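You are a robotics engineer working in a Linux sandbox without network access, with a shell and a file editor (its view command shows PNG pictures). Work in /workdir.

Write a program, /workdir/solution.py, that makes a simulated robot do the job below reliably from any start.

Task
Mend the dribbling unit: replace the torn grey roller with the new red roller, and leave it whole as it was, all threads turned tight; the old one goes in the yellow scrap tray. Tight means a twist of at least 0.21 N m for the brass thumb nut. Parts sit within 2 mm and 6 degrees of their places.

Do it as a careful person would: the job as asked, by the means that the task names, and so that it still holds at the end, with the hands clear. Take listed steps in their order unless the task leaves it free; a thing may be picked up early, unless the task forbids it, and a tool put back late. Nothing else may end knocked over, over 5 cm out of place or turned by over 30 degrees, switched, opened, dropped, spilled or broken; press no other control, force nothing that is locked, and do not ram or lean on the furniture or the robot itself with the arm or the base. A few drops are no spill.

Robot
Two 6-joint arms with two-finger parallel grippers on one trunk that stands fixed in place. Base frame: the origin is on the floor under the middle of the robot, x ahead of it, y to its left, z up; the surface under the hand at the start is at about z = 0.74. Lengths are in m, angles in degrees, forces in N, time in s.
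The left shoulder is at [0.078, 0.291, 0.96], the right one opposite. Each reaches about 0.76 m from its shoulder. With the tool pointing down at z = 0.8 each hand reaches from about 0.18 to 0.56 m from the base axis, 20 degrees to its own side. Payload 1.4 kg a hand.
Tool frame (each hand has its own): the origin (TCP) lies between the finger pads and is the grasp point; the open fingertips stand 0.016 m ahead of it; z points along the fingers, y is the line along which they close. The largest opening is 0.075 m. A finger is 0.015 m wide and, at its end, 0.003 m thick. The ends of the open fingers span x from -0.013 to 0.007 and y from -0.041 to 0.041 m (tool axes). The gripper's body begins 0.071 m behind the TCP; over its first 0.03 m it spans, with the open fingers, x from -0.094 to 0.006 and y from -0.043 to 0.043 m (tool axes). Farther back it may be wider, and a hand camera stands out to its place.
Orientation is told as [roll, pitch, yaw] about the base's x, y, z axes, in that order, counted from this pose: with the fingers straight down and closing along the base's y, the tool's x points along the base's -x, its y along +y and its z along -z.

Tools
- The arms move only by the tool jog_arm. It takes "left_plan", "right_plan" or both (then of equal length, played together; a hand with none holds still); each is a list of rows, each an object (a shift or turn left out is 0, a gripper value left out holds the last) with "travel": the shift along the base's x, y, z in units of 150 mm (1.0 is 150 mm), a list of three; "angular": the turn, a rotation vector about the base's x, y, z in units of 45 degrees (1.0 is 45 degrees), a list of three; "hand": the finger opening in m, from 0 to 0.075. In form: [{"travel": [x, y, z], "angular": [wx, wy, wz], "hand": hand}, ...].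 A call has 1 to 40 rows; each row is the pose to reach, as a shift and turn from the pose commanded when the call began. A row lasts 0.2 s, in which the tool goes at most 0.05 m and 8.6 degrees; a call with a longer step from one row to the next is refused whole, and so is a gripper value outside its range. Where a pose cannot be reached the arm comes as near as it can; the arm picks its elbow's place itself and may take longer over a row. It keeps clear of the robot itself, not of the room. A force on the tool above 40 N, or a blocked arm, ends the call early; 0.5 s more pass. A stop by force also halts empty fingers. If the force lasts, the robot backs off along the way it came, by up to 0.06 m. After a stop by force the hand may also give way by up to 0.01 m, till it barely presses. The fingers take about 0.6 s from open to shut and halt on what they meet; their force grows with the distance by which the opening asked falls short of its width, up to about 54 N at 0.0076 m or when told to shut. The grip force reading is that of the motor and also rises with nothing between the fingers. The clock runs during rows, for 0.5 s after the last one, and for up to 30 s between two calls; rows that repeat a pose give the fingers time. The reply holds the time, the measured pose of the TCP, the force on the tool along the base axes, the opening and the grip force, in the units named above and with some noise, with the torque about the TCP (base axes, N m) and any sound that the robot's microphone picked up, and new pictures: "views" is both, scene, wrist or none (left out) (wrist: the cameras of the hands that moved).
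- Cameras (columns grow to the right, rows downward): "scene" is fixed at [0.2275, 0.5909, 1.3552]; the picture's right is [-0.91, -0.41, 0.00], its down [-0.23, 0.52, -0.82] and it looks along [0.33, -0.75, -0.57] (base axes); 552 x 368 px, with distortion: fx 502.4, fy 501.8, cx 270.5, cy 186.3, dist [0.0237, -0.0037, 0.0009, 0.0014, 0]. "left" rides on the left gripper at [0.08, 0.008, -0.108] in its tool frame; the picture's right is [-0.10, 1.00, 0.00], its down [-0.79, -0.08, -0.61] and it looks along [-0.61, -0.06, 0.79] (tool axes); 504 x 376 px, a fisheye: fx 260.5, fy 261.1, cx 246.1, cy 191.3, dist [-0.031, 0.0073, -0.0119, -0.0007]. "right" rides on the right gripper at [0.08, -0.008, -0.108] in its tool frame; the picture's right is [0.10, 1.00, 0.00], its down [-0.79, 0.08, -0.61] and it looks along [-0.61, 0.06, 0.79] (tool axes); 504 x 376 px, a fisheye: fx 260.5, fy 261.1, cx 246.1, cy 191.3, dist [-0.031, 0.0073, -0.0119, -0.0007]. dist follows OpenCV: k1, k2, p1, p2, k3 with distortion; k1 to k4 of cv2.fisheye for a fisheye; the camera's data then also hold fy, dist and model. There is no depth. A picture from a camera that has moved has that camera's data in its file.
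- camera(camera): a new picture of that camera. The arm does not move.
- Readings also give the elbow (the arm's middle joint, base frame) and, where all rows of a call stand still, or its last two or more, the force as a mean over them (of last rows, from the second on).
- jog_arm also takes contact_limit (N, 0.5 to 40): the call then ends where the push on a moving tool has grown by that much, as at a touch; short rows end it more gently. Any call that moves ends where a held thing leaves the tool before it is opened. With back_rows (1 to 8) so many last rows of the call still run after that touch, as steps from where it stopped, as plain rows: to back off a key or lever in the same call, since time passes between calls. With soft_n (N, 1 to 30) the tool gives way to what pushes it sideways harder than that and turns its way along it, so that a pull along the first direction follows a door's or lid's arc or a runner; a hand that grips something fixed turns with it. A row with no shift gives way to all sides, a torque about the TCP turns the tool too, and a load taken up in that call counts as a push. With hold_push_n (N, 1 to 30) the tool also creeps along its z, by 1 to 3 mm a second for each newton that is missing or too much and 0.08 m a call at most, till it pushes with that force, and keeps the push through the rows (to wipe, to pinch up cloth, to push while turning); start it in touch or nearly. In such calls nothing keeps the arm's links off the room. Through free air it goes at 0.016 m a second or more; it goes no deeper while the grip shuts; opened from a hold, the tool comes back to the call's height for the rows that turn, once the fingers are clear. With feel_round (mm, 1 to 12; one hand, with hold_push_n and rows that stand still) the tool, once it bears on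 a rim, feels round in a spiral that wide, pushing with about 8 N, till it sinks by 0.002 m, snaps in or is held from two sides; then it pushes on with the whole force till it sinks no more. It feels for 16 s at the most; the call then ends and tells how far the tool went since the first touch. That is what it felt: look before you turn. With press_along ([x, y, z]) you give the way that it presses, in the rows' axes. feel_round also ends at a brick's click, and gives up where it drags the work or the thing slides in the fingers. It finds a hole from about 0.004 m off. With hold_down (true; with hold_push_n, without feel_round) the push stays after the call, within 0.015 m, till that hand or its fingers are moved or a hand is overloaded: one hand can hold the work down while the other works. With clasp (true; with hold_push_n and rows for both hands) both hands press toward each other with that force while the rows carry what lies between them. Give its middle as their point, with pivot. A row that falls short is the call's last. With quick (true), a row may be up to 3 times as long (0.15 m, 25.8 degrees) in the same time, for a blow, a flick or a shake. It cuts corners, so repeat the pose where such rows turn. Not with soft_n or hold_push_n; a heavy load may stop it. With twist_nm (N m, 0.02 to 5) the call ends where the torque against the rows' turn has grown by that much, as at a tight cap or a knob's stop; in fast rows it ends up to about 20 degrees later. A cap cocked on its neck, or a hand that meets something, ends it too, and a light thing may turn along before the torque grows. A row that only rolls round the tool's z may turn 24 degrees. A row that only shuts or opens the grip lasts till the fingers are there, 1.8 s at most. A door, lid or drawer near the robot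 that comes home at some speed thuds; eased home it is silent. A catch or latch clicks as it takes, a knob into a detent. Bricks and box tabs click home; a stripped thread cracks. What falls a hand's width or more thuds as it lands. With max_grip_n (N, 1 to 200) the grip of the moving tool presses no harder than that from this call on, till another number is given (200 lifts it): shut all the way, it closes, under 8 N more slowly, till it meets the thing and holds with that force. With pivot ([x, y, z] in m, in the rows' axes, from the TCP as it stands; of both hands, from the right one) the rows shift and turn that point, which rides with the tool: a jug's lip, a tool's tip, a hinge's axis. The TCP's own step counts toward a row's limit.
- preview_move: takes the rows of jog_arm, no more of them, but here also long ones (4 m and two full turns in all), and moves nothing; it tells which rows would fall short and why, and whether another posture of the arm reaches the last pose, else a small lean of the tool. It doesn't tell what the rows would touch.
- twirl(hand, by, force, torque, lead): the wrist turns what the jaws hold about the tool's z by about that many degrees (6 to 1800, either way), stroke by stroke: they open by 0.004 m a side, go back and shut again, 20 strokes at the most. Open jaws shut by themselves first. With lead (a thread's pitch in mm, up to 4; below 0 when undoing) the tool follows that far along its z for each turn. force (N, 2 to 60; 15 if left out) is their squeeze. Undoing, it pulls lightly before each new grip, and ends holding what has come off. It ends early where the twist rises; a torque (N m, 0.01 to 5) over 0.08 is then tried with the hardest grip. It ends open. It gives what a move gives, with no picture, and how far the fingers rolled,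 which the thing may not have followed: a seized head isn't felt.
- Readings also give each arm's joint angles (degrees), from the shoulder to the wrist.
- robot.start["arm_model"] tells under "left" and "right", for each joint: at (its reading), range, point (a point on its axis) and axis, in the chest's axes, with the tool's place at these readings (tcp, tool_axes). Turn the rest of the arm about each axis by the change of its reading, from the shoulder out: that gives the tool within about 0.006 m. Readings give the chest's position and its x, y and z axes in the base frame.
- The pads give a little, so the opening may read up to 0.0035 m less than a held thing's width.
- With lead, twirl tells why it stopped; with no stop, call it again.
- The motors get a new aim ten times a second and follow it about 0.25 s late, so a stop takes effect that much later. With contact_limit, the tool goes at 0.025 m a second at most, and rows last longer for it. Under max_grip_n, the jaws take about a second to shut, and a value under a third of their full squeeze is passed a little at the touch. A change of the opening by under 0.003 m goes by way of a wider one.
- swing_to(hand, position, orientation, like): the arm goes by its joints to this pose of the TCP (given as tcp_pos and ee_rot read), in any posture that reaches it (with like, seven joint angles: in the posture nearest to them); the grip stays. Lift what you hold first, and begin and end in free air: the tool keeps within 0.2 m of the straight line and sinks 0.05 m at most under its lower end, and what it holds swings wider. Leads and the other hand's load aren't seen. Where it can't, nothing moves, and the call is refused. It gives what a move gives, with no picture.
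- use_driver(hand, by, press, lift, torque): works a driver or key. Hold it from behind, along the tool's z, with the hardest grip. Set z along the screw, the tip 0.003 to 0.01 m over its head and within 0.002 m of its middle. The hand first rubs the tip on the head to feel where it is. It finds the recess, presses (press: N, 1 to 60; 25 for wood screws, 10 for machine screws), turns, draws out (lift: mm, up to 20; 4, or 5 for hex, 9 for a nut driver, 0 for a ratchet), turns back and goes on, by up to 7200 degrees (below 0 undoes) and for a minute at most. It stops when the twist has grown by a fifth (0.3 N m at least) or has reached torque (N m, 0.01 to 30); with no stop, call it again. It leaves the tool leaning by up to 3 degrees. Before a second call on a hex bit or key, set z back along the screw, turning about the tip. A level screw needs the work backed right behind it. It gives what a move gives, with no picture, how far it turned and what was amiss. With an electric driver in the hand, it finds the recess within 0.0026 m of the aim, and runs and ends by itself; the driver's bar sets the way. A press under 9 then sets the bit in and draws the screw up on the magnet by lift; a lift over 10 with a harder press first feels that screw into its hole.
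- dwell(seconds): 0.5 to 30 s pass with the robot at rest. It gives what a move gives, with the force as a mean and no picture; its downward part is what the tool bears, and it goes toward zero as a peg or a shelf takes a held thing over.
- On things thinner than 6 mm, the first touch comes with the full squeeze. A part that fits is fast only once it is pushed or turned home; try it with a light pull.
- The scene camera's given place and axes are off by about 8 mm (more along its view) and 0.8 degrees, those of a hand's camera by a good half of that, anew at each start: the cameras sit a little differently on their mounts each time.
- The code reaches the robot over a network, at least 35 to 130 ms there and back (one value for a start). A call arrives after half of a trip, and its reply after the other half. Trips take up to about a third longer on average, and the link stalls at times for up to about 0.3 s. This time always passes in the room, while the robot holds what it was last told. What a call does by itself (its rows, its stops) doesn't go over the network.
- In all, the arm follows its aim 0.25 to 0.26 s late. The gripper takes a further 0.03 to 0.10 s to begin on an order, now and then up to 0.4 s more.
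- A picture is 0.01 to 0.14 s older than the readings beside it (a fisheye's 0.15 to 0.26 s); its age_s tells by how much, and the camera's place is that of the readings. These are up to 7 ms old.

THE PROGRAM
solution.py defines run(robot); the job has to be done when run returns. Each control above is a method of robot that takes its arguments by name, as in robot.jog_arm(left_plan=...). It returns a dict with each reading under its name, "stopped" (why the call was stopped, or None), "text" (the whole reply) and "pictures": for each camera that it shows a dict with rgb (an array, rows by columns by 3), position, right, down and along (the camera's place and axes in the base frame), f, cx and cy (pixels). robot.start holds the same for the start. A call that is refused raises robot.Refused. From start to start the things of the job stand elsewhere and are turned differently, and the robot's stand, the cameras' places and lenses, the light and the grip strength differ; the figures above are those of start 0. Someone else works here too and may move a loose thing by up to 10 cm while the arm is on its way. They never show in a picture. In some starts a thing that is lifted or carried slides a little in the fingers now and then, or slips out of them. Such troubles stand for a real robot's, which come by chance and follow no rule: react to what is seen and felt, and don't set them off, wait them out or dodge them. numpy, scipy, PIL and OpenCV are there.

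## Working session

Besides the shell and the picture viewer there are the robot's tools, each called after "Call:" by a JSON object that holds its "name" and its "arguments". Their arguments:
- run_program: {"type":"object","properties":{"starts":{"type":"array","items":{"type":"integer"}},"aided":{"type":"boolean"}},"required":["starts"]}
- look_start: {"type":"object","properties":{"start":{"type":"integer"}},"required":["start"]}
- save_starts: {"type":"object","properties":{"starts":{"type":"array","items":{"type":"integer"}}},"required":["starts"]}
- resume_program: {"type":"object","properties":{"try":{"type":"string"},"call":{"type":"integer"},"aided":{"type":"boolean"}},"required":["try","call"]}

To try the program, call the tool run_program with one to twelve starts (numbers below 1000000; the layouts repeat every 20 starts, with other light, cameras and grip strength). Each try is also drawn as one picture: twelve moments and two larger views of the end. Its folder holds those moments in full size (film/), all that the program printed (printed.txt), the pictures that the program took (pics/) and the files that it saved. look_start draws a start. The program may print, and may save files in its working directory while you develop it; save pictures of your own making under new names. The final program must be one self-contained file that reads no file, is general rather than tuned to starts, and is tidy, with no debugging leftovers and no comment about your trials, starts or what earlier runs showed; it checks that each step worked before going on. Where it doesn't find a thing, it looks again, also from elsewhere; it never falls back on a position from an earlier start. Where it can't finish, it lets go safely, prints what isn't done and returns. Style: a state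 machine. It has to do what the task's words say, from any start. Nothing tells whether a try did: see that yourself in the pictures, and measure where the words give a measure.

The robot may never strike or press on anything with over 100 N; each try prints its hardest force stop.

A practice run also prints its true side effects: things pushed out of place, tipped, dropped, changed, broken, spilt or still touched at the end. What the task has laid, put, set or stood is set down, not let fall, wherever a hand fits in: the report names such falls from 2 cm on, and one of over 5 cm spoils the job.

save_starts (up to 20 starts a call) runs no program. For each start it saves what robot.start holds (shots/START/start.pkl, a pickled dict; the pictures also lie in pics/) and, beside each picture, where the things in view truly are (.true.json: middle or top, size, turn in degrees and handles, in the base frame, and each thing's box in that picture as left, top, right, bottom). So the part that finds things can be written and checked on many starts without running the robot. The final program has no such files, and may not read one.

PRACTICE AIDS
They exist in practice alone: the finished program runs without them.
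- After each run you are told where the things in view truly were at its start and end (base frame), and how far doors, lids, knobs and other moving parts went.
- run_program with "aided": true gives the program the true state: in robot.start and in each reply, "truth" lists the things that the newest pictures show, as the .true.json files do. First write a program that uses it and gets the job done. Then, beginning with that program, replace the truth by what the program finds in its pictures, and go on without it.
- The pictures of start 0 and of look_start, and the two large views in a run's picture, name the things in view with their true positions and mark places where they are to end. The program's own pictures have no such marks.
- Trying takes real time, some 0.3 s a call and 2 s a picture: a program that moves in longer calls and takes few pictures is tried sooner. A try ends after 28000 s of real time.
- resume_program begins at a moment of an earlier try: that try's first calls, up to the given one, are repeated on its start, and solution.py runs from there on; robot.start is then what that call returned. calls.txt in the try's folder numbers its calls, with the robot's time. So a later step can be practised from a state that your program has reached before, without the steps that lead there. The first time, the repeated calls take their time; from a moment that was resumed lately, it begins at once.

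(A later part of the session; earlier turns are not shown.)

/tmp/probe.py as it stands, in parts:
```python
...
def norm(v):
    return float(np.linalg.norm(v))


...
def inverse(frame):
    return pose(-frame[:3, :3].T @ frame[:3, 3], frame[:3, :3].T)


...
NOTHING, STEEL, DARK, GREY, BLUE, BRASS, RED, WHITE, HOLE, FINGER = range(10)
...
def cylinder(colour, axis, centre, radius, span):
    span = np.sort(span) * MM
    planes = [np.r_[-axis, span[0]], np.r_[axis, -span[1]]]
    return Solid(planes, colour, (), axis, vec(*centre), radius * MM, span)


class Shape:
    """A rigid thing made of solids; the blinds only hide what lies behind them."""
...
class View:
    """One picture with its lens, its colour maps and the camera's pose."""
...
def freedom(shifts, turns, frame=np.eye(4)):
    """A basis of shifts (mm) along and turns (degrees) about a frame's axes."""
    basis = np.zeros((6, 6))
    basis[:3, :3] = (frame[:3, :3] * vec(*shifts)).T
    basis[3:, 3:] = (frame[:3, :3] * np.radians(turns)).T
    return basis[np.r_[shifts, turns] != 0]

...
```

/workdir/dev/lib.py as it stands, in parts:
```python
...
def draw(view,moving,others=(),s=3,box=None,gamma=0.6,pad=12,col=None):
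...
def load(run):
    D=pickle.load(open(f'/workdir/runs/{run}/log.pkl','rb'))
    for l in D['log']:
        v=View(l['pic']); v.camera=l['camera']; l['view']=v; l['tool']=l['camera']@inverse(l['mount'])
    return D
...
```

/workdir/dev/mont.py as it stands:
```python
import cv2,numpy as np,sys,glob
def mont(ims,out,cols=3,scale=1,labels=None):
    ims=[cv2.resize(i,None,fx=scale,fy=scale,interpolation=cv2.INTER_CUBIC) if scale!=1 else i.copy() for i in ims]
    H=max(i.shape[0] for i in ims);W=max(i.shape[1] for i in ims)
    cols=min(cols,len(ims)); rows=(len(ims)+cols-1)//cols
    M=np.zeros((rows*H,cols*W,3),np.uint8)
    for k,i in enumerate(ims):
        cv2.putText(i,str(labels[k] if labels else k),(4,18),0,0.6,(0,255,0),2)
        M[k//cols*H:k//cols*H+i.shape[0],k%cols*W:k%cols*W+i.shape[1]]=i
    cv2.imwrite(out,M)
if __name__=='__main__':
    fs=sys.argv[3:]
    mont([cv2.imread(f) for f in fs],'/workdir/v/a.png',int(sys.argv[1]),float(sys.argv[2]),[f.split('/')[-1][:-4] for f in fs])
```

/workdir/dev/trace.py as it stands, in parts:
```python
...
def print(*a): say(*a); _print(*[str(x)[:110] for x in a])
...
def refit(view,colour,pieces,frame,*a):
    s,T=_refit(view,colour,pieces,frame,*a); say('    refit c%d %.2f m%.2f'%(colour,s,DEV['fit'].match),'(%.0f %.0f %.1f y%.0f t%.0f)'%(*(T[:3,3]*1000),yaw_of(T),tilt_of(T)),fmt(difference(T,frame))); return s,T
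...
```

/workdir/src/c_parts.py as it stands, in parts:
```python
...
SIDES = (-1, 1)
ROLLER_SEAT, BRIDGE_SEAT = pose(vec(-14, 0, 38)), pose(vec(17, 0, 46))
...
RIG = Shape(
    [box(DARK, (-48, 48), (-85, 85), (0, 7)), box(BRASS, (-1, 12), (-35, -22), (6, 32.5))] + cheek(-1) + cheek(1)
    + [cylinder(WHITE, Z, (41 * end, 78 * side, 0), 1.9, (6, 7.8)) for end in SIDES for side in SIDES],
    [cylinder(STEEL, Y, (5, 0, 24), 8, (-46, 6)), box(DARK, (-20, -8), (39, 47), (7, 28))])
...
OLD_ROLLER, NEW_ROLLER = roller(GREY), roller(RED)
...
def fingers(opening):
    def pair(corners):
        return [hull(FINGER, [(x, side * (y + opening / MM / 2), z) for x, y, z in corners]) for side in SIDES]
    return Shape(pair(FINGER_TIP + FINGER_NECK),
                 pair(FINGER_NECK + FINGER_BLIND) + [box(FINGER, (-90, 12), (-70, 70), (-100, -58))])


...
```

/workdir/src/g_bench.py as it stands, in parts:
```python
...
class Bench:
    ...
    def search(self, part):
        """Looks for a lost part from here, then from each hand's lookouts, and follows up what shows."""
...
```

View /workdir/runs/037_start211/film.png

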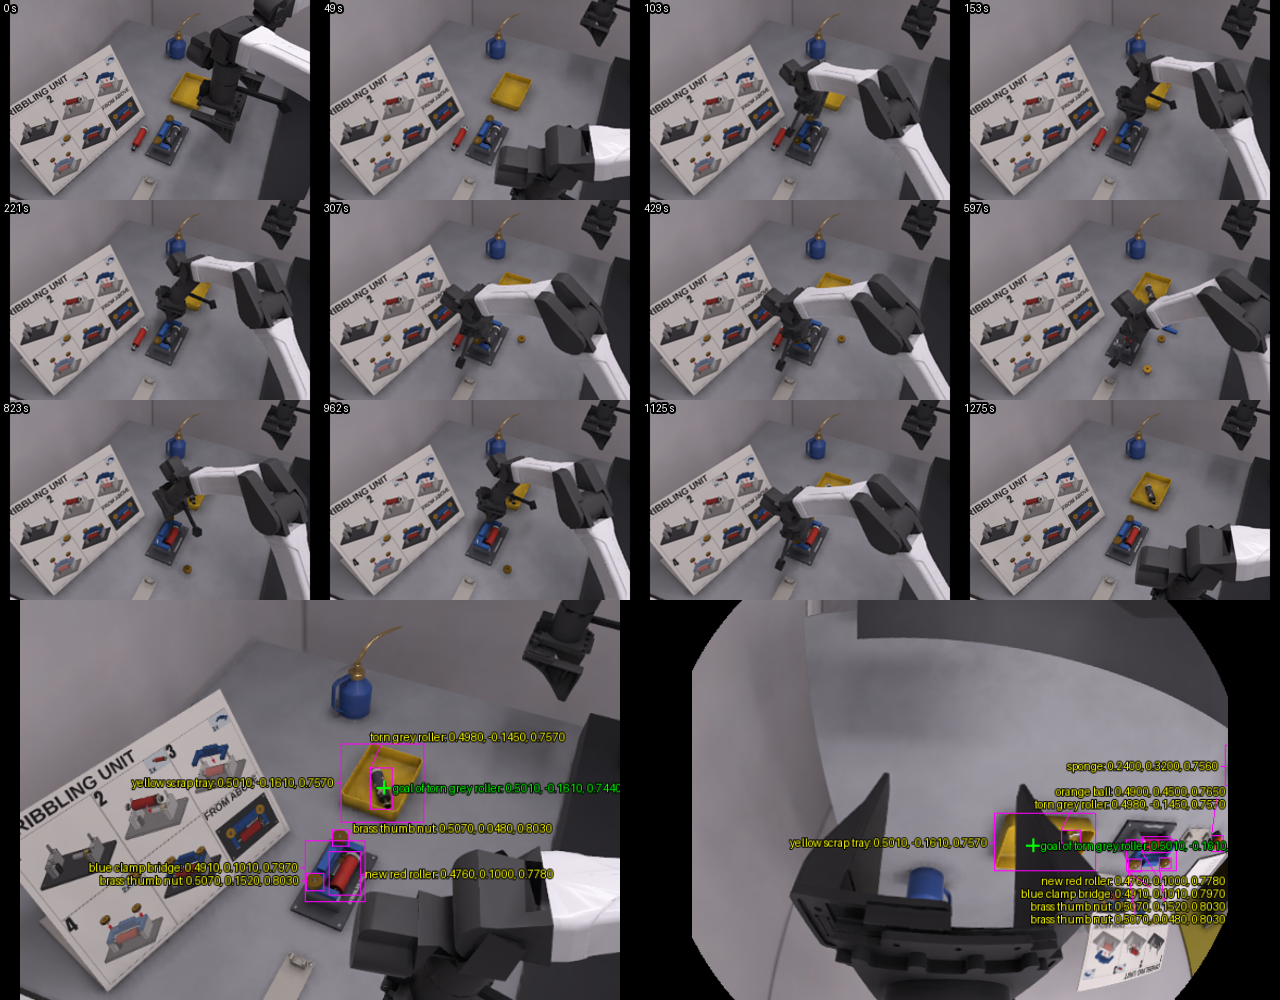

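Call:
{"name": "run_program", "arguments": {"starts": [300,301,302,303,304,305,306,307,308,309,310,311], "aided": false}}

```text
start 300: the program ran to its end; ended at 1453 s after 669 calls; force stops 0; side effects: none; picture: runs/038_start300/film.png
truly, at the start (base frame, m): new red roller middle [0.611, -0.029, 0.753], turned -150.0 degrees; blue clamp bridge middle [0.491, 0.05, 0.797], turned -90.0 degrees; brass thumb nut middle [0.507, 0.102, 0.803], turned -90.0 degrees; brass thumb nut middle [0.507, -0.002, 0.803], turned -90.0 degrees; torn grey roller middle [0.476, 0.05, 0.778], turned -90.0 degrees; yellow scrap tray top [0.5, -0.21, 0.744], turned -90.0 degrees; sponge middle [0.24, 0.27, 0.756]; yellow scrap tray middle [0.5, -0.21, 0.757], turned -90.0 degrees; orange ball middle [0.49, 0.4, 0.765], turned -90.0 degrees
truly, at the end (base frame, m): new red roller middle [0.476, 0.05, 0.778], turned -90.0 degrees; blue clamp bridge middle [0.492, 0.05, 0.797], turned -90.0 degrees; brass thumb nut middle [0.507, 0.102, 0.803], turned 45.0 degrees; brass thumb nut middle [0.507, -0.002, 0.803], turned 118.0 degrees; torn grey roller middle [0.503, -0.191, 0.757], turned -90.0 degrees; yellow scrap tray top [0.5, -0.21, 0.744], turned -90.0 degrees; sponge middle [0.24, 0.27, 0.756]; orange ball middle [0.49, 0.4, 0.765], turned -90.0 degrees; yellow scrap tray middle [0.5, -0.21, 0.757], turned -90.0 degrees; oil can middle [0.64, -0.45, 0.833], turned 60.0 degrees
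Trying to fit the new roller: the new red roller does not go down into its place
The new roller is in, both thumb nuts are tight and the torn roller lies in the tray.

start 301: the program ran to its end; ended at 1256 s after 577 calls; force stops 0; side effects: none; picture: runs/038_start301/film.png
truly, at the start (base frame, m): new red roller middle [0.426, 0.097, 0.753], turned 125.0 degrees; blue clamp bridge middle [0.541, 0.1, 0.797], turned -90.0 degrees; brass thumb nut middle [0.557, 0.152, 0.803], turned -90.0 degrees; brass thumb nut middle [0.557, 0.048, 0.803], turned -90.0 degrees; torn grey roller middle [0.526, 0.1, 0.778], turned -90.0 degrees; yellow scrap tray top [0.55, -0.16, 0.744], turned -90.0 degrees; sponge middle [0.29, 0.32, 0.756]; yellow scrap tray middle [0.55, -0.16, 0.757], turned -90.0 degrees; orange ball middle [0.54, 0.45, 0.765], turned -90.0 degrees
truly, at the end (base frame, m): new red roller middle [0.526, 0.1, 0.778], turned -90.0 degrees; blue clamp bridge middle [0.541, 0.1, 0.797], turned -90.0 degrees; brass thumb nut middle [0.557, 0.152, 0.803], turned -76.0 degrees; brass thumb nut middle [0.557, 0.048, 0.803], turned -44.0 degrees; torn grey roller middle [0.547, -0.144, 0.757], turned -90.0 degrees; yellow scrap tray top [0.55, -0.16, 0.744], turned -90.0 degrees; sponge middle [0.29, 0.32, 0.756]; orange ball middle [0.54, 0.45, 0.765], turned -90.0 degrees; yellow scrap tray middle [0.55, -0.16, 0.757], turned -90.0 degrees
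The new roller is in, both thumb nuts are tight and the torn roller lies in the tray.

start 302: the program ran to its end; ended at 1273 s after 613 calls; force stops 0; side effects: none; picture: runs/038_start302/film.png
truly, at the start (base frame, m): new red roller middle [0.512, 0.177, 0.753], turned 9.0 degrees; blue clamp bridge middle [0.491, 0.05, 0.797], turned -90.0 degrees; brass thumb nut middle [0.507, 0.102, 0.803], turned -90.0 degrees; brass thumb nut middle [0.507, -0.002, 0.803], turned -90.0 degrees; torn grey roller middle [0.476, 0.05, 0.778], turned -90.0 degrees; yellow scrap tray top [0.5, -0.21, 0.744], turned -90.0 degrees; sponge middle [0.24, 0.27, 0.756]; yellow scrap tray middle [0.5, -0.21, 0.757], turned -90.0 degrees; orange ball middle [0.49, 0.4, 0.765], turned -90.0 degrees
truly, at the end (base frame, m): new red roller middle [0.476, 0.05, 0.778], turned -90.0 degrees; blue clamp bridge middle [0.491, 0.05, 0.797], turned -91.0 degrees; brass thumb nut middle [0.507, 0.102, 0.803], turned 30.0 degrees; brass thumb nut middle [0.507, -0.002, 0.803], turned -98.0 degrees; torn grey roller middle [0.502, -0.191, 0.757], turned -90.0 degrees; yellow scrap tray top [0.5, -0.21, 0.744], turned -90.0 degrees; sponge middle [0.24, 0.27, 0.756]; orange ball middle [0.49, 0.4, 0.765], turned -90.0 degrees; yellow scrap tray middle [0.5, -0.21, 0.757], turned -90.0 degrees; oil can middle [0.64, -0.45, 0.833], turned 60.0 degrees
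The new roller is in, both thumb nuts are tight and the torn roller lies in the tray.

start 303: the program ran to its end; ended at 1380 s after 625 calls; force stops 0; side effects: none; picture: runs/038_start303/film.png
truly, at the start (base frame, m): new red roller middle [0.57, 0.22, 0.753], turned 141.0 degrees; blue clamp bridge middle [0.491, 0.05, 0.797], turned -90.0 degrees; brass thumb nut middle [0.507, 0.102, 0.803], turned -90.0 degrees; brass thumb nut middle [0.507, -0.002, 0.803], turned -90.0 degrees; torn grey roller middle [0.476, 0.05, 0.778], turned -90.0 degrees; yellow scrap tray top [0.5, -0.21, 0.744], turned -90.0 degrees; sponge middle [0.24, 0.27, 0.756]; orange ball middle [0.49, 0.4, 0.765], turned -90.0 degrees; yellow scrap tray middle [0.5, -0.21, 0.757], turned -90.0 degrees
truly, at the end (base frame, m): new red roller middle [0.476, 0.05, 0.778], turned -90.0 degrees; blue clamp bridge middle [0.491, 0.051, 0.797], turned -91.0 degrees; brass thumb nut middle [0.507, 0.102, 0.803], turned 89.0 degrees; brass thumb nut middle [0.507, -0.002, 0.803], turned -66.0 degrees; torn grey roller middle [0.498, -0.192, 0.757], turned -90.0 degrees; yellow scrap tray top [0.5, -0.21, 0.744], turned -90.0 degrees; sponge middle [0.24, 0.27, 0.756]; orange ball middle [0.49, 0.4, 0.765], turned -90.0 degrees; yellow scrap tray middle [0.5, -0.21, 0.757], turned -90.0 degrees; oil can middle [0.64, -0.45, 0.833], turned 60.0 degrees
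The new roller is in, both thumb nuts are tight and the torn roller lies in the tray.

start 304: the program ran to its end; ended at 1337 s after 625 calls; force stops 0; side effects: none; picture: runs/038_start304/film.png
truly, at the start (base frame, m): new red roller middle [0.359, 0.095, 0.753], turned -17.0 degrees; blue clamp bridge middle [0.491, 0.05, 0.797], turned -90.0 degrees; brass thumb nut middle [0.507, 0.102, 0.803], turned -90.0 degrees; brass thumb nut middle [0.507, -0.002, 0.803], turned -90.0 degrees; torn grey roller middle [0.476, 0.05, 0.778], turned -90.0 degrees; yellow scrap tray top [0.5, -0.21, 0.744], turned -90.0 degrees; sponge middle [0.24, 0.27, 0.756]; yellow scrap tray middle [0.5, -0.21, 0.757], turned -90.0 degrees; orange ball middle [0.49, 0.4, 0.765], turned -90.0 degrees; leaflet middle [0.678, 0.132, 0.873], turned -99.0 degrees
truly, at the end (base frame, m): new red roller middle [0.476, 0.05, 0.778], turned -90.0 degrees; blue clamp bridge middle [0.492, 0.049, 0.797], turned -90.0 degrees; brass thumb nut middle [0.507, 0.102, 0.803], turned 82.0 degrees; brass thumb nut middle [0.507, -0.002, 0.803], turned 36.0 degrees; torn grey roller middle [0.494, -0.191, 0.757], turned -90.0 degrees; yellow scrap tray top [0.5, -0.21, 0.744], turned -90.0 degrees; sponge middle [0.24, 0.27, 0.756]; orange ball middle [0.49, 0.4, 0.765], turned -90.0 degrees; yellow scrap tray middle [0.5, -0.21, 0.757], turned -90.0 degrees
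Trying to fit the new roller: stopped in row 11 (left hand): the held thing left the tool; the commanded pose 
The new roller is in, both thumb nuts are tight and the torn roller lies in the tray.

start 305: the program ran to its end; ended at 1187 s after 554 calls; force stops 0; side effects: none; picture: runs/038_start305/film.png
truly, at the start (base frame, m): new red roller middle [0.583, 0.031, 0.753], turned -87.0 degrees; blue clamp bridge middle [0.491, 0.1, 0.797], turned -90.0 degrees; brass thumb nut middle [0.507, 0.152, 0.803], turned -90.0 degrees; brass thumb nut middle [0.507, 0.048, 0.803], turned -90.0 degrees; torn grey roller middle [0.476, 0.1, 0.778], turned -90.0 degrees; yellow scrap tray top [0.5, -0.16, 0.744], turned -90.0 degrees; sponge middle [0.24, 0.32, 0.756]; yellow scrap tray middle [0.5, -0.16, 0.757], turned -90.0 degrees; orange ball middle [0.49, 0.45, 0.765], turned -90.0 degrees
truly, at the end (base frame, m): new red roller middle [0.476, 0.1, 0.778], turned -90.0 degrees; blue clamp bridge middle [0.491, 0.101, 0.797], turned -90.0 degrees; brass thumb nut middle [0.507, 0.152, 0.803], turned 59.0 degrees; brass thumb nut middle [0.507, 0.048, 0.803], turned 14.0 degrees; torn grey roller middle [0.496, -0.146, 0.757], turned -90.0 degrees; yellow scrap tray top [0.5, -0.16, 0.744], turned -90.0 degrees; sponge middle [0.24, 0.32, 0.756]; orange ball middle [0.49, 0.45, 0.765], turned -90.0 degrees; yellow scrap tray middle [0.5, -0.16, 0.757], turned -90.0 degrees
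The new roller is in, both thumb nuts are tight and the torn roller lies in the tray.

start 306: the program ran to its end; ended at 1315 s after 584 calls; force stops 0; side effects: none; picture: runs/038_start306/film.png
truly, at the start (base frame, m): new red roller middle [0.413, 0.152, 0.753], turned 95.0 degrees; blue clamp bridge middle [0.491, -0.05, 0.797], turned -90.0 degrees; brass thumb nut middle [0.507, 0.002, 0.803], turned -90.0 degrees; brass thumb nut middle [0.507, -0.102, 0.803], turned -90.0 degrees; torn grey roller middle [0.476, -0.05, 0.778], turned -90.0 degrees; yellow scrap tray top [0.5, -0.31, 0.744], turned -90.0 degrees; sponge middle [0.24, 0.17, 0.756]; yellow scrap tray middle [0.5, -0.31, 0.757], turned -90.0 degrees; orange ball middle [0.49, 0.3, 0.765], turned -90.0 degrees
truly, at the end (base frame, m): new red roller middle [0.476, -0.05, 0.778], turned -90.0 degrees; blue clamp bridge middle [0.491, -0.049, 0.797], turned -90.0 degrees; brass thumb nut middle [0.507, 0.002, 0.803], turned 104.0 degrees; brass thumb nut middle [0.507, -0.102, 0.803], turned 152.0 degrees; torn grey roller middle [0.5, -0.293, 0.757], turned -90.0 degrees; yellow scrap tray top [0.5, -0.31, 0.744], turned -90.0 degrees; sponge middle [0.24, 0.17, 0.756]; orange ball middle [0.49, 0.3, 0.765], turned -90.0 degrees; yellow scrap tray middle [0.5, -0.31, 0.757], turned -90.0 degrees
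The new roller is in, both thumb nuts are tight and the torn roller lies in the tray.

start 307: the program ran to its end; ended at 1253 s after 590 calls; force stops 0; side effects: none; picture: runs/038_start307/film.png
truly, at the start (base frame, m): new red roller middle [0.404, 0.235, 0.753], turned -74.0 degrees; blue clamp bridge middle [0.541, 0.1, 0.797], turned -90.0 degrees; brass thumb nut middle [0.557, 0.152, 0.803], turned -90.0 degrees; brass thumb nut middle [0.557, 0.048, 0.803], turned -90.0 degrees; torn grey roller middle [0.526, 0.1, 0.778], turned -90.0 degrees; yellow scrap tray top [0.55, -0.16, 0.744], turned -90.0 degrees; sponge middle [0.29, 0.32, 0.756]; yellow scrap tray middle [0.55, -0.16, 0.757], turned -90.0 degrees; orange ball middle [0.54, 0.45, 0.765], turned -90.0 degrees
truly, at the end (base frame, m): new red roller middle [0.526, 0.1, 0.778], turned -90.0 degrees; blue clamp bridge middle [0.542, 0.099, 0.797], turned -90.0 degrees; brass thumb nut middle [0.557, 0.152, 0.803], turned 95.0 degrees; brass thumb nut middle [0.557, 0.048, 0.803], turned -37.0 degrees; torn grey roller middle [0.55, -0.143, 0.757], turned -90.0 degrees; yellow scrap tray top [0.55, -0.159, 0.744], turned -90.0 degrees; sponge middle [0.29, 0.32, 0.756]; orange ball middle [0.54, 0.45, 0.765], turned -90.0 degrees; yellow scrap tray middle [0.55, -0.159, 0.757], turned -90.0 degrees
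The new roller is in, both thumb nuts are tight and the torn roller lies in the tray.

start 308: the program ran to its end; ended at 1287 s after 591 calls; force stops 0; side effects: none; picture: runs/038_start308/film.png
truly, at the start (base frame, m): new red roller middle [0.389, 0.157, 0.753], turned 158.0 degrees; blue clamp bridge middle [0.541, 0.1, 0.797], turned -90.0 degrees; brass thumb nut middle [0.557, 0.152, 0.803], turned -90.0 degrees; brass thumb nut middle [0.557, 0.048, 0.803], turned -90.0 degrees; torn grey roller middle [0.526, 0.1, 0.778], turned -90.0 degrees; yellow scrap tray top [0.55, -0.16, 0.744], turned -90.0 degrees; sponge middle [0.29, 0.32, 0.756]; yellow scrap tray middle [0.55, -0.16, 0.757], turned -90.0 degrees; orange ball middle [0.54, 0.45, 0.765], turned -90.0 degrees; leaflet middle [0.756, 0.196, 0.873], turned -81.0 degrees
truly, at the end (base frame, m): new red roller middle [0.526, 0.1, 0.778], turned -90.0 degrees; blue clamp bridge middle [0.542, 0.099, 0.797], turned -90.0 degrees; brass thumb nut middle [0.557, 0.152, 0.803], turned -8.0 degrees; brass thumb nut middle [0.557, 0.048, 0.803], turned -6.0 degrees; torn grey roller middle [0.547, -0.14, 0.757], turned -91.0 degrees; yellow scrap tray top [0.55, -0.16, 0.744], turned -90.0 degrees; sponge middle [0.29, 0.32, 0.756]; orange ball middle [0.54, 0.45, 0.765], turned -90.0 degrees; yellow scrap tray middle [0.55, -0.16, 0.757], turned -90.0 degrees
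The new roller is in, both thumb nuts are tight and the torn roller lies in the tray.

start 309: the program ran to its end; ended at 1332 s after 631 calls; force stops 0; side effects: none; picture: runs/038_start309/film.png
truly, at the start (base frame, m): new red roller middle [0.431, 0.206, 0.753], turned 23.0 degrees; blue clamp bridge middle [0.541, 0.1, 0.797], turned -90.0 degrees; brass thumb nut middle [0.557, 0.152, 0.803], turned -90.0 degrees; brass thumb nut middle [0.557, 0.048, 0.803], turned -90.0 degrees; torn grey roller middle [0.526, 0.1, 0.778], turned -90.0 degrees; yellow scrap tray top [0.55, -0.16, 0.744], turned -90.0 degrees; sponge middle [0.29, 0.32, 0.756]; yellow scrap tray middle [0.55, -0.16, 0.757], turned -90.0 degrees; orange ball middle [0.54, 0.45, 0.765], turned -90.0 degrees
truly, at the end (base frame, m): new red roller middle [0.526, 0.1, 0.778], turned -90.0 degrees; blue clamp bridge middle [0.542, 0.1, 0.797], turned -90.0 degrees; brass thumb nut middle [0.557, 0.152, 0.803], turned 11.0 degrees; brass thumb nut middle [0.557, 0.048, 0.803], turned -51.0 degrees; torn grey roller middle [0.548, -0.147, 0.757], turned -91.0 degrees; yellow scrap tray top [0.55, -0.16, 0.744], turned -90.0 degrees; sponge middle [0.29, 0.32, 0.756]; orange ball middle [0.54, 0.45, 0.765], turned -90.0 degrees; yellow scrap tray middle [0.55, -0.16, 0.757], turned -90.0 degrees
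The new roller is in, both thumb nuts are tight and the torn roller lies in the tray.

start 310: the program ran to its end; ended at 1374 s after 673 calls; force stops 0; side effects: none; picture: runs/038_start310/film.png
truly, at the start (base frame, m): new red roller middle [0.42, 0.132, 0.753], turned 94.0 degrees; blue clamp bridge middle [0.491, -0.05, 0.797], turned -90.0 degrees; brass thumb nut middle [0.507, 0.002, 0.803], turned -90.0 degrees; brass thumb nut middle [0.507, -0.102, 0.803], turned -90.0 degrees; torn grey roller middle [0.476, -0.05, 0.778], turned -90.0 degrees; yellow scrap tray top [0.5, -0.31, 0.744], turned -90.0 degrees; sponge middle [0.24, 0.17, 0.756]; yellow scrap tray middle [0.5, -0.31, 0.757], turned -90.0 degrees; orange ball middle [0.49, 0.3, 0.765], turned -90.0 degrees
truly, at the end (base frame, m): new red roller middle [0.476, -0.05, 0.778], turned -90.0 degrees; blue clamp bridge middle [0.491, -0.05, 0.797], turned -90.0 degrees; brass thumb nut middle [0.507, 0.002, 0.803], turned 101.0 degrees; brass thumb nut middle [0.507, -0.102, 0.803], turned 75.0 degrees; torn grey roller middle [0.497, -0.293, 0.757], turned -90.0 degrees; yellow scrap tray top [0.5, -0.31, 0.744], turned -90.0 degrees; sponge middle [0.24, 0.17, 0.756]; orange ball middle [0.49, 0.3, 0.765], turned -90.0 degrees; yellow scrap tray middle [0.5, -0.31, 0.757], turned -90.0 degrees
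The new roller is in, both thumb nuts are tight and the torn roller lies in the tray.

start 311: the program ran to its end; ended at 1333 s after 638 calls; force stops 0; side effects: none; picture: runs/038_start311/film.png
truly, at the start (base frame, m): new red roller middle [0.585, 0.136, 0.753], turned -86.0 degrees; blue clamp bridge middle [0.491, 0.1, 0.797], turned -90.0 degrees; brass thumb nut middle [0.507, 0.152, 0.803], turned -90.0 degrees; brass thumb nut middle [0.507, 0.048, 0.803], turned -90.0 degrees; torn grey roller middle [0.476, 0.1, 0.778], turned -90.0 degrees; yellow scrap tray top [0.5, -0.16, 0.744], turned -90.0 degrees; sponge middle [0.24, 0.32, 0.756]; yellow scrap tray middle [0.5, -0.16, 0.757], turned -90.0 degrees; orange ball middle [0.49, 0.45, 0.765], turned -90.0 degrees
truly, at the end (base frame, m): new red roller middle [0.476, 0.1, 0.778], turned -90.0 degrees; blue clamp bridge middle [0.492, 0.1, 0.797], turned -90.0 degrees; brass thumb nut middle [0.507, 0.152, 0.803], turned 23.0 degrees; brass thumb nut middle [0.507, 0.048, 0.803], turned 83.0 degrees; torn grey roller middle [0.496, -0.147, 0.757], turned -55.0 degrees; yellow scrap tray top [0.502, -0.162, 0.744], turned -90.0 degrees; sponge middle [0.24, 0.32, 0.756]; orange ball middle [0.49, 0.45, 0.765], turned -90.0 degrees; yellow scrap tray middle [0.502, -0.162, 0.757], turned -90.0 degrees
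Trying to take the bridge off: stopped in row 13 (left hand): the held thing left the tool; the commanded pose
Trying to screw the thumb nuts on tight: the fingers do not hold the brass thumb nut
The new roller is in, both thumb nuts are tight and the torn roller lies in the tray.
```

```bash
cd /workdir; awk '/> FIT_NEW/{n++} n==1' runs/038_start300/trace.txt | grep -vE "learn|merits" | sed -n '12,70p' | cut -c1-150
```

```text
 265|   travel r (467 21 828.2 y90 t38) lag [-4.2 -1.0 -2.4] o25.1 F[0.6 0.1 1.9] Tz0.00 5s
 267|     refit c6 0.37 m0.47 (468 48 820.8 y-0 t17) [-0.0 -0.4 0.2 -0.1 0.0 0.1]
 268|   creep r (473 22 815.7 y89 t38) lag [-2.6 -1.0 -1.8] o25.1 F[-3.2 -3.0 0.8] Tz0.06 2s
 270|     refit c6 0.31 m0.41 (475 50 808.9 y-1 t17) [0.0 0.8 0.6 1.8 -0.0 0.1]
 270|     refit c6 0.31 m0.41 (475 51 808.9 y-1 t17) [0.0 1.2 0.6 2.0 -0.0 0.1]
 271|   creep r (473 23 807.8 y89 t37) lag [-0.6 -0.7 0.5] o25.1 F[0.0 -1.7 1.3] Tz-0.04 3s
 273|     refit c6 0.34 m0.45 (478 49 799.5 y-2 t17) [0.1 1.8 -1.1 -1.5 0.0 0.2]
 274|   rise r (475 20 812.5 y89 t36) lag [-0.6 -0.7 -1.2] o25.1 F[3.7 2.6 -3.1] Tz-0.04 2s
 275|   creep r (469 19 803.6 y89 t38) lag [-2.3 -2.3 -3.5] o25.1 F[3.3 3.4 -2.2] Tz-0.04 1s
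 277|     refit c6 0.35 m0.45 (470 50 794.3 y-1 t17) [0.0 0.6 -0.2 -0.0 0.0 -0.0]
 278|   rise r (469 21 809.9 y90 t38) lag [-1.1 -1.5 -1.9] o25.1 F[-1.2 -0.3 -2.3] Tz-0.02 2s
 279|   creep r (469 19 804.6 y89 t38) lag [-2.9 -2.3 -3.4] o25.1 F[-0.4 0.2 0.4] Tz-0.03 1s
 281|     refit c6 0.32 m0.42 (473 49 798.1 y-1 t17) [-0.0 0.6 -0.1 0.1 -0.0 0.1]
 281|     refit c6 0.32 m0.43 (473 50 798.0 y-1 t17) [0.0 1.2 -0.3 0.2 -0.0 0.1]
 282|   rise r (471 20 813.0 y89 t38) lag [-1.0 -1.3 -2.6] o25.1 F[1.8 1.4 -3.2] Tz-0.04 2s
 283|   creep r (470 17 806.5 y89 t37) lag [-2.3 -2.2 -2.6] o25.1 F[-0.8 0.5 0.6] Tz0.07 1s
 285|     refit c6 0.38 m0.49 (474 47 797.3 y-1 t17) [-0.0 0.1 -0.1 -0.0 -0.0 -0.1]
 285|   align [2.1 19.3] 27s
 286|   press r (472 16 800.1 y89 t38) lag [-1.1 -2.5 -8.5] o25.1 F[-3.8 -1.8 8.8] Tz-0.04 4s
 287|   press r (472 16 801.1 y89 t38) lag [-1.1 -2.2 -7.6] o25.1 F[-3.4 -2.0 4.1] Tz-0.03 3s
 288|    ! jog_arm ['stopped in row 5 (right hand): it sank and bears again, or is held from two sides; the commanded pose is now the measured one']
 288|   press r (470 24 793.5 y89 t39) lag [-3.3 6.1 -15.1] o25.1 F[-0.5 -1.6 1.4] Tz0.15 10s
 289|   press r (470 24 791.9 y89 t39) lag [-3.2 6.0 -16.8] o25.1 F[-2.3 -3.5 4.4] Tz0.18 2s
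 290|   lower [6.4 6.6] 19s
 291|   creep r (469 17 814.0 y89 t37) lag [-1.4 -0.8 -1.7] o25.1 F[-0.8 -0.1 -2.2] Tz-0.03 2s
 293|     refit c6 0.33 m0.44 (472 50 804.7 y-1 t16) [0.1 0.2 -0.1 -0.0 0.0 0.3]
 294|   creep r (470 16 804.4 y89 t38) lag [-2.3 -2.9 -3.3] o25.1 F[-3.4 -2.2 1.1] Tz-0.01 2s
 296|     refit c6 0.39 m0.51 (473 48 796.5 y-1 t17) [0.0 0.5 -0.2 0.1 -0.0 -0.0]
 297|   rise r (471 18 813.7 y89 t38) lag [-1.3 -0.5 -1.1] o25.1 F[1.0 0.8 -2.7] Tz-0.02 2s
 298|   creep r (471 17 805.8 y89 t38) lag [-1.4 -0.9 -2.1] o25.1 F[-0.8 -0.9 1.7] Tz0.02 1s
 300|     refit c6 0.37 m0.49 (474 48 797.2 y-1 t17) [-0.1 -0.1 0.1 -0.0 0.0 0.1]
 300|   align [1.0 19.2] 8s
 301|   press r (472 17 801.5 y89 t38) lag [-0.9 -0.4 -6.5] o25.1 F[-1.3 -0.3 4.4] Tz-0.02 4s
 302|   press r (472 17 801.2 y89 t38) lag [-0.5 -0.8 -6.8] o25.1 F[-3.5 -2.5 5.4] Tz-0.07 2s
 303|   press r (464 23 800.1 y89 t39) lag [-8.6 5.3 -7.9] o25.1 F[-3.2 -2.8 2.0] Tz0.01 7s
 304|   press r (464 23 799.6 y89 t39) lag [-8.1 5.4 -8.4] o25.1 F[-4.0 -3.3 3.6] Tz-0.04 2s
 305|   lower [8.5 13.9] 15s
 306|   creep r (470 16 814.8 y88 t37) lag [-1.3 -1.1 -1.2] o25.1 F[-1.2 0.0 -3.5] Tz-0.07 1s
 308|     refit c6 0.37 m0.48 (473 48 804.5 y-1 t17) [0.1 0.1 -0.1 -0.1 0.0 -0.0]
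 309|   creep r (469 16 805.5 y89 t38) lag [-2.8 -2.5 -2.4] o25.1 F[-4.4 -2.4 0.4] Tz-0.05 2s
 311|     refit c6 0.38 m0.49 (473 48 798.1 y-1 t17) [0.0 -0.0 0.0 -0.0 0.0 -0.0]
 312|   rise r (471 18 814.0 y89 t38) lag [-0.9 -0.5 -0.9] o25.1 F[3.9 3.5 -1.8] Tz-0.01 1s
 313|   creep r (470 16 805.9 y89 t38) lag [-1.7 -1.8 -1.8] o25.1 F[0.7 1.4 1.4] Tz-0.02 1s
 315|     refit c6 0.36 m0.48 (473 48 797.1 y-1 t17) [-0.0 0.2 -0.0 0.1 -0.0 0.0]
 316|   rise r (470 18 812.5 y89 t38) lag [-1.8 -0.8 -1.4] o25.1 F[1.7 1.9 -3.2] Tz-0.01 1s
 317|   creep r (471 18 808.0 y89 t38) lag [-1.2 -0.6 -0.3] o25.1 F[-5.5 -2.1 0.3] Tz-0.03 1s
 319|     refit c6 0.36 m0.48 (475 49 798.9 y-1 t17) [-0.1 -0.2 0.1 -0.0 0.0 0.0]
 319|   align [0.5 20.9] 15s
 320|   press r (472 18 800.3 y89 t38) lag [-0.9 -0.4 -7.7] o25.1 F[-2.0 -1.0 8.2] Tz-0.09 3s
 321|   press r (472 17 801.4 y89 t38) lag [-0.8 -0.6 -6.6] o25.1 F[-0.2 -0.6 3.6] Tz-0.01 2s
 322|   press r (466 20 799.9 y91 t40) lag [-6.9 2.1 -8.1] o25.1 F[4.8 -4.8 5.4] Tz0.17 14s
 323|   press r (466 21 799.8 y91 t41) lag [-6.6 2.6 -8.2] o25.1 F[3.9 -2.3 4.4] Tz0.05 2s
 324|   lower [4.4 14.4] 23s
 324| Trying to fit the new roller: the new red roller does not go down into its place
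 324| ==========> RECOVER 906s
 327|     refit c6 0.44 m0.51 (467 50 841.8 y1 t24) [0.1 -0.2 -0.1 -0.3 -0.0 -0.0]
 327|   choose (338 79 753.0 y30 t0) 0s
 327|   choose (338 79 753.0 y30 t0) 0s
 328|   travel r (353 50 797.0 y120 t35) lag [-0.4 -1.1 -0.2] o25.0 F[-3.7 -3.1 -0.2] Tz-0.08 5s
```

```bash
cd /workdir; cat > dev/tight.py <<'E'
import glob,re,sys,os
for pat in sys.argv[1:]:
  for d in sorted(glob.glob('/workdir/runs/'+pat+'*')):
    out=[];deg=0;cur=[];on=False
    for l in open(d+'/trace.txt'):
        if '> FIT_NUT' in l or '> INSPECT' in l or '> RECOVER' in l:
            if cur: out.append(' '.join(cur))
            deg=0;cur=[];on=True
        m=re.search(r'stroke (\d+) (STOP)?',l)
        if m and on: deg+=int(m.group(1))
        m=re.search(r'wring ([\d.]+)',l)
        if m: cur.append('%d:%s'%(deg,m.group(1)))
    print(os.path.basename(d),' | '.join(out))
E
python3 dev/tight.py 037 038
```

```text
037_start201 2279:0.44 | 2176:0.18 2216:0.64
037_start203 2157:0.56 | 2235:0.22 2235:0.32 2235:0.73
037_start204 2190:0.44 | 2181:0.45
037_start205 2183:0.32 2183:0.46 | 2178:0.50
037_start206 2178:0.34 2178:0.69 | 2185:0.47
037_start207 2185:0.49 | 2183:0.46
037_start211 2197:0.52 | 2197:0.56
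037_start214 2199:0.49 | 2183:0.52
037_start215 2175:0.18 2178:0.21 2178:0.27 2178:0.69 | 2194:0.61
037_start217 2191:0.15 2193:0.33 2193:0.42 2193:0.38 | 2221:0.40 2221:0.17 2243:0.56
038_start300 1695:0.10 1784:0.10 2137:0.52 | 2176:0.47
038_start301 2179:0.47 | 2319:0.18 2324:0.46
038_start302 2167:0.33 2167:0.18 2171:0.22 2171:0.28 2171:0.58 | 2233:0.64
038_start303 1556:0.09 2147:0.22 2147:0.44 | 2236:0.51
038_start304 1148:0.09 2139:0.16 2143:0.36 2143:0.59 | 2186:0.30 2186:0.46
038_start305 2184:0.65 | 2228:0.68
038_start306 2175:0.45 | 2184:0.47
038_start307 2187:0.47 | 2175:0.47
038_start308 1008:0.10 1304:0.10 1906:0.10 2102:0.53 | 2172:0.48
038_start309 398:0.08 1150:0.09 1393:0.09 1644:0.08 1948:0.09 2057:0.27 2057:0.67 | 2178:0.47
038_start310 2178:0.14 2187:0.23 2187:0.67 | 254:0.09 1352:0.10 1610:0.10 1650:0.08 1667:0.08 1839:0.07 2047:0.44
038_start311 2194:0.56 | 2175:0.28 2175:0.67
```

```bash
cd /workdir; cat > dev/seat.py <<'E'
import glob,re,sys,os
import numpy as np
for pat in sys.argv[1:]:
  for d in sorted(glob.glob('/workdir/runs/'+pat+'*')):
    txt=open(d+'/trace.txt').read()
    for blk in re.split(r'=====> ',txt):
        if not blk.startswith('FIT_NEW') or 'align' not in blk: continue
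        after=blk[blk.index('lift new'):]
        tr=re.search(r'travel (\w) \((-?\d+) (-?\d+) [\d.]+ y(-?\d+) t(\d+)',after)
        rf=re.findall(r'refit c6 ([\d.]+) m[\d.]+ \((-?\d+) (-?\d+) [^)]*\) \[(\S+) (\S+) (\S+)',after[:after.index('lower')])
        last=re.findall(r'creep \w \((-?\d+) (-?\d+)',after[:after.index('lower')])[-1]
        print(os.path.basename(d)[-3:],tr.group(1),'yaw',tr.group(4),'lean',tr.group(5),'off %d'%(int(last[1])-int(rf[-1][2])),'sure %.2f'%np.median([float(r[0]) for r in rf]),'dy %.1f'%sum(float(r[4]) for r in rf),'n',len(rf),'press',after.count(' press '),re.findall(r'lower \[([^\]]*)\]',after))
E
python3 dev/seat.py 036 037 038
```

```text
100 r yaw 89 lean 33 off 13 sure 0.45 dy 0.4 n 3 press 1 ['0.5 0.2']
102 l yaw -95 lean 22 off 13 sure 0.47 dy 0.9 n 5 press 1 ['1.5 1.3']
108 l yaw 87 lean 3 off 20 sure 0.45 dy 0.4 n 6 press 1 ['0.9 1.7']
109 l yaw -87 lean 23 off 15 sure 0.48 dy 0.7 n 5 press 1 ['0.8 1.6']
110 r yaw 92 lean 25 off 14 sure 0.50 dy -1.6 n 6 press 7 ['3.1 13.9', '2.0 1.4']
112 l yaw -92 lean 15 off 18 sure 0.46 dy -1.2 n 6 press 3 ['2.7 -1.0']
113 l yaw -87 lean 37 off 21 sure 0.48 dy -1.2 n 3 press 1 ['0.3 -0.4']
116 l yaw -89 lean 22 off 13 sure 0.47 dy 1.0 n 3 press 1 ['1.5 1.6']
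118 l yaw -89 lean 21 off 20 sure 0.46 dy 0.6 n 3 press 1 ['0.7 1.9']
119 l yaw -84 lean 14 off 18 sure 0.46 dy -0.4 n 3 press 2 ['0.9 0.2']
201 l yaw 88 lean 4 off 17 sure 0.49 dy 0.1 n 3 press 1 ['0.8 0.2']
203 r yaw 90 lean 30 off 14 sure 0.46 dy -1.5 n 6 press 3 ['1.2 1.3']
204 l yaw -89 lean 14 off 19 sure 0.46 dy -0.8 n 6 press 2 ['1.5 -1.8']
205 l yaw -85 lean 20 off 21 sure 0.51 dy -1.0 n 6 press 2 ['0.8 2.1']
206 r yaw 95 lean 25 off 12 sure 0.40 dy -1.2 n 3 press 2 ['1.0 1.5']
207 l yaw -89 lean 30 off 21 sure 0.51 dy -1.6 n 6 press 5 ['0.3 14.7', '0.2 -0.1']
211 l yaw -89 lean 36 off 23 sure 0.50 dy -1.0 n 3 press 1 ['0.9 0.6']
214 r yaw 89 lean 33 off 12 sure 0.49 dy -0.5 n 4 press 1 ['1.0 0.5']
215 l yaw -87 lean 2 off 16 sure 0.51 dy -0.1 n 3 press 3 ['2.7 -1.3']
217 r yaw 95 lean 25 off 11 sure 0.49 dy -1.1 n 6 press 3 ['1.9 -0.1']
300 r yaw 90 lean 38 off -30 sure 0.33 dy 5.9 n 8 press 12 ['6.4 6.6', '8.5 13.9', '4.4 14.4']
300 r yaw 89 lean 33 off 10 sure 0.47 dy -0.2 n 6 press 2 ['1.5 0.5']
301 l yaw 89 lean 3 off 15 sure 0.53 dy 0.2 n 4 press 3 ['1.4 0.3']
302 l yaw -93 lean 14 off 19 sure 0.45 dy 0.1 n 6 press 3 ['2.4 -1.8']
303 r yaw 89 lean 30 off 13 sure 0.50 dy -1.0 n 5 press 5 ['1.1 7.7', '1.1 0.4']
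304 l yaw -90 lean 29 off 20 sure 0.46 dy -2.2 n 6 press 3 ['2.8 2.3']
305 l yaw -86 lean 20 off 20 sure 0.49 dy 0.4 n 4 press 2 ['1.6 0.7']
306 r yaw 95 lean 25 off 13 sure 0.44 dy -1.4 n 5 press 1 ['0.8 1.6']
307 l yaw -90 lean 29 off 20 sure 0.41 dy 0.0 n 4 press 1 ['0.7 0.3']
308 l yaw 87 lean 2 off 15 sure 0.46 dy -0.3 n 6 press 2 ['1.9 -0.6']
309 l yaw -87 lean 14 off 17 sure 0.46 dy 2.6 n 4 press 1 ['0.9 1.9']
310 r yaw 92 lean 25 off 16 sure 0.45 dy -1.5 n 3 press 3 ['1.2 2.4']
311 l yaw -90 lean 36 off 25 sure 0.47 dy -2.8 n 6 press 7 ['8.6 15.2', '1.3 2.2']
```

```bash
cd /workdir/dev; export OMP_NUM_THREADS=1 OPENBLAS_NUM_THREADS=1; cat > /tmp/a.py <<'E'
import sys; sys.path.insert(0,'/workdir/dev')
from lib import *
D=load('038_start300')
ims=[]
L=[l for l in D['log'] if l['held']==4]
print([l['call'] for l in L])
first=L[0]['hold']
for l,h in ((L[0],L[0]['hold']),(L[5],first),(L[5],L[6]['hold'])):
    v=l['view']; T=l['tool']@h
    others=[(RIG,l['unit']),(fingers(l['opening']),l['tool'])]
    print(l['call'],(inverse(h)[:3,3]*1000))
    ims.append(draw(v,[(NEW_ROLLER,T)],others,s=4,box=(215,115,315,235)))
cv2.imwrite('/workdir/v/a.png',np.hstack(ims))
E
python3 /tmp/a.py
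```

```text
[264, 267, 270, 273, 277, 281, 285, 293, 296, 300, 308, 311, 315, 319, 327, 330, 333, 350, 353, 356, 359, 363, 367, 371]
264 [  1.11 -25.99   7.66]
281 [  1.11 -25.99   7.66]
281 [ -0.07 -30.84   8.94]
```

View /workdir/v/a.png

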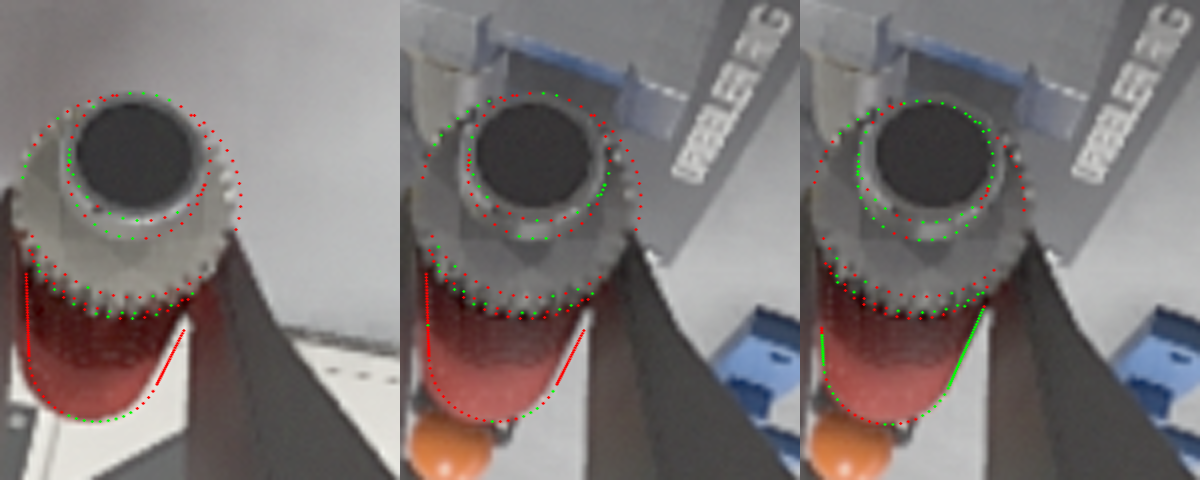

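```bash
cd /workdir/dev; export OMP_NUM_THREADS=1 OPENBLAS_NUM_THREADS=1; cat > heldset.py <<'E'
from lib import *
import os
S=[]
for d in sorted(glob.glob('/workdir/runs/02[379]_*')+glob.glob('/workdir/runs/036_*')):
    if not os.path.exists(d+'/log.pkl'): continue
    D=pickle.load(open(d+'/log.pkl','rb')); L=D['log']
    T0=[t for t in D['start']['truth'] if t['name']=='torn grey roller']
    if not T0: print('none',d); continue
    c0=np.array(T0[0]['centre'])
    for l in L:
        if l['held']!=4 or not l['truth']: continue
        tool=l['camera']@inverse(l['mount']); F=tool@l['hold']; seat=l['unit']@ROLLER_SEAT
        t=[t for t in l['truth'] if t['name']=='new red roller']
        if norm((F-seat)[:2,3])<0.012 and F[2,3]<0.83 and t:
            S.append(dict(run=os.path.basename(d),call=l['call'],pic=l['pic'],camera=l['camera'],tool=tool,hold=l['hold'],unit=l['unit'],opening=l['opening'],true=np.array(t[0]['centre'])-c0))
print(len(S),S[0]['true']); pickle.dump(S,open('/workdir/v/heldset.pkl','wb'))
E
python3 heldset.py
cat > heldeval.py <<'E'
from lib import *
from collections import defaultdict
S=pickle.load(open('/workdir/v/heldset.pkl','rb'))
for s in S: s['view']=View(s['pic']); s['view'].camera=s['camera']
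def model(disc=None,rb=7.7,rg=13,col=HOLE,end=54.2):
    return Shape([cylinder(RED, Y, (0, 0, 0), 12.7, (-34.3, 34.3)), cylinder(WHITE, Y, (0, 0, 0), rg, (-44, -37.7)), cylinder(WHITE, Y, (0, 0, 0), 1.8, (-50, 50))]
        + [cylinder(STEEL, Y, (0, 0, 0), rb, (48.8 * side, end * side)) for side in SIDES]
        + ([cylinder(col, Y, (0,0,0), disc, (52*side, (end+0.35)*side)) for side in SIDES] if disc else []))
def ev(name,shape,verbose=False):
    R=defaultdict(list)
    for s in S:
        F=s['tool']@s['hold']; others=[(RIG,s['unit']),(fingers(s['opening']),s['tool'])]
        for _ in range(3): sure,F=refit(s['view'],RED,[(shape,np.eye(4))],F,others,freedom((1.5,1,1.5),(1,3,1),s['tool']),(10,5,3,3))
        e=((inverse(s['unit']@ROLLER_SEAT)@F)[:3,3]-s['true'])*1000
        cam=(inverse(F)@s['camera'])[:3,3]
        R[s['run'],int(np.sign(cam[1]))].append(np.r_[e,sure,np.degrees(np.arctan2(cam[2],abs(cam[1])))])
    M=np.array([np.mean(v,axis=0) for v in R.values()]); A=np.vstack(list(R.values()))
    print(name,'mean',A.mean(0)[:4],'sd',A.std(0)[:3],'gear-end',[np.mean(v,axis=0)[[1,3]].round(2).tolist() for k,v in R.items() if k[1]<0],flush=True)
    if verbose:
        for k,v in R.items(): print('  ',k,np.mean(v,axis=0),len(v))
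if __name__=='__main__':
    ev('base',model(),True)
    ev('disc6.4',model(6.4),True)
E
time python3 heldeval.py
```

```text
107 [-0.    0.    0.04]
base mean [-0.2  -0.93  0.17  0.48] sd [0.4  1.47 4.37] gear-end [[-0.85, 0.5], [2.33, 0.06], [-1.3, 0.51], [1.0, 0.39], [0.83, 0.44], [-1.74, 0.5]]
   ('023_start4', 1) [ 0.18 -2.16 -1.87  0.47 40.37] 6
   ('023_start6', -1) [-0.05 -0.85  1.06  0.5  37.06] 17
   ('027_start5', 1) [-0.49 -0.11 -0.01  0.53 19.23] 6
   ('027_start7', 1) [-0.28 -0.99 -0.23  0.52 26.34] 6
   ('029_start1', -1) [-2.05  2.33 43.2   0.06 63.67] 1
   ('029_start15', 1) [-0.28 -2.5  -1.96  0.44 38.21] 8
   ('029_start17', -1) [-0.23 -1.3   0.89  0.51 34.14] 3
   ('029_start3', 1) [-0.29 -2.14 -1.36  0.48 35.83] 13
   ('036_start100', -1) [ 0.04  1.   -0.02  0.39 22.35] 5
   ('036_start102', 1) [-0.29  0.19  0.79  0.48 37.78] 5
   ('036_start108', -1) [ 0.28  0.83 -0.92  0.44 61.33] 6
   ('036_start109', 1) [-0.57  0.86  1.32  0.48 36.65] 5
   ('036_start110', -1) [ 0.06 -1.74  0.92  0.5  32.18] 8
   ('036_start112', 1) [-0.43 -1.83 -1.53  0.48 39.1 ] 6
   ('036_start113', 1) [-0.05 -0.7  -0.4   0.52 19.83] 3
   ('036_start116', 1) [-0.63  0.2   0.92  0.5  37.37] 3
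   ('036_start118', 1) [-0.35  0.59  0.34  0.48 31.81] 3
   ('036_start119', 1) [-0.16 -2.16 -1.61  0.47 39.84] 3
disc6.4 mean [-0.21  0.37  0.97  0.48] sd [0.4  0.92 3.84] gear-end [[0.07, 0.5], [-1.86, 0.12], [-0.41, 0.5], [0.16, 0.39], [0.7, 0.43], [-0.93, 0.5]]
   ('023_start4', 1) [ 0.22  0.2   0.63  0.47 38.2 ] 6
   ('023_start6', -1) [-0.08  0.07  0.54  0.5  37.18] 17
   ('027_start5', 1) [-0.5   1.78  0.49  0.55 19.  ] 6
   ('027_start7', 1) [-0.47  1.03  0.65  0.53 25.87] 6
   ('029_start1', -1) [-1.91 -1.86 40.06  0.12 69.32] 1
   ('029_start15', 1) [-0.47  0.14  0.58  0.46 36.18] 8
   ('029_start17', -1) [-0.29 -0.41  0.45  0.5  34.2 ] 3
   ('029_start3', 1) [-0.13  0.31  0.81  0.49 34.08] 13
   ('036_start100', -1) [ 0.01  0.16  0.18  0.39 22.4 ] 5
   ('036_start102', 1) [-0.3   0.58  1.38  0.49 36.99] 5
   ('036_start108', -1) [ 0.28  0.7  -0.63  0.43 61.06] 6
   ('036_start109', 1) [-0.58  0.83  1.34  0.47 36.56] 5
   ('036_start110', -1) [ 0.02 -0.93  0.55  0.5  32.23] 8
   ('036_start112', 1) [-0.25  0.06  0.45  0.48 37.42] 6
   ('036_start113', 1) [-0.13  2.8   0.63  0.55 19.47] 3
   ('036_start116', 1) [-0.65  0.31  1.    0.52 37.29] 3
   ('036_start118', 1) [-0.28  1.39  0.8   0.5  31.55] 3
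   ('036_start119', 1) [-0.23 -0.19  0.62  0.48 37.87] 3
real	3m28.980s
user	3m16.857s
sys	0m4.273s
```

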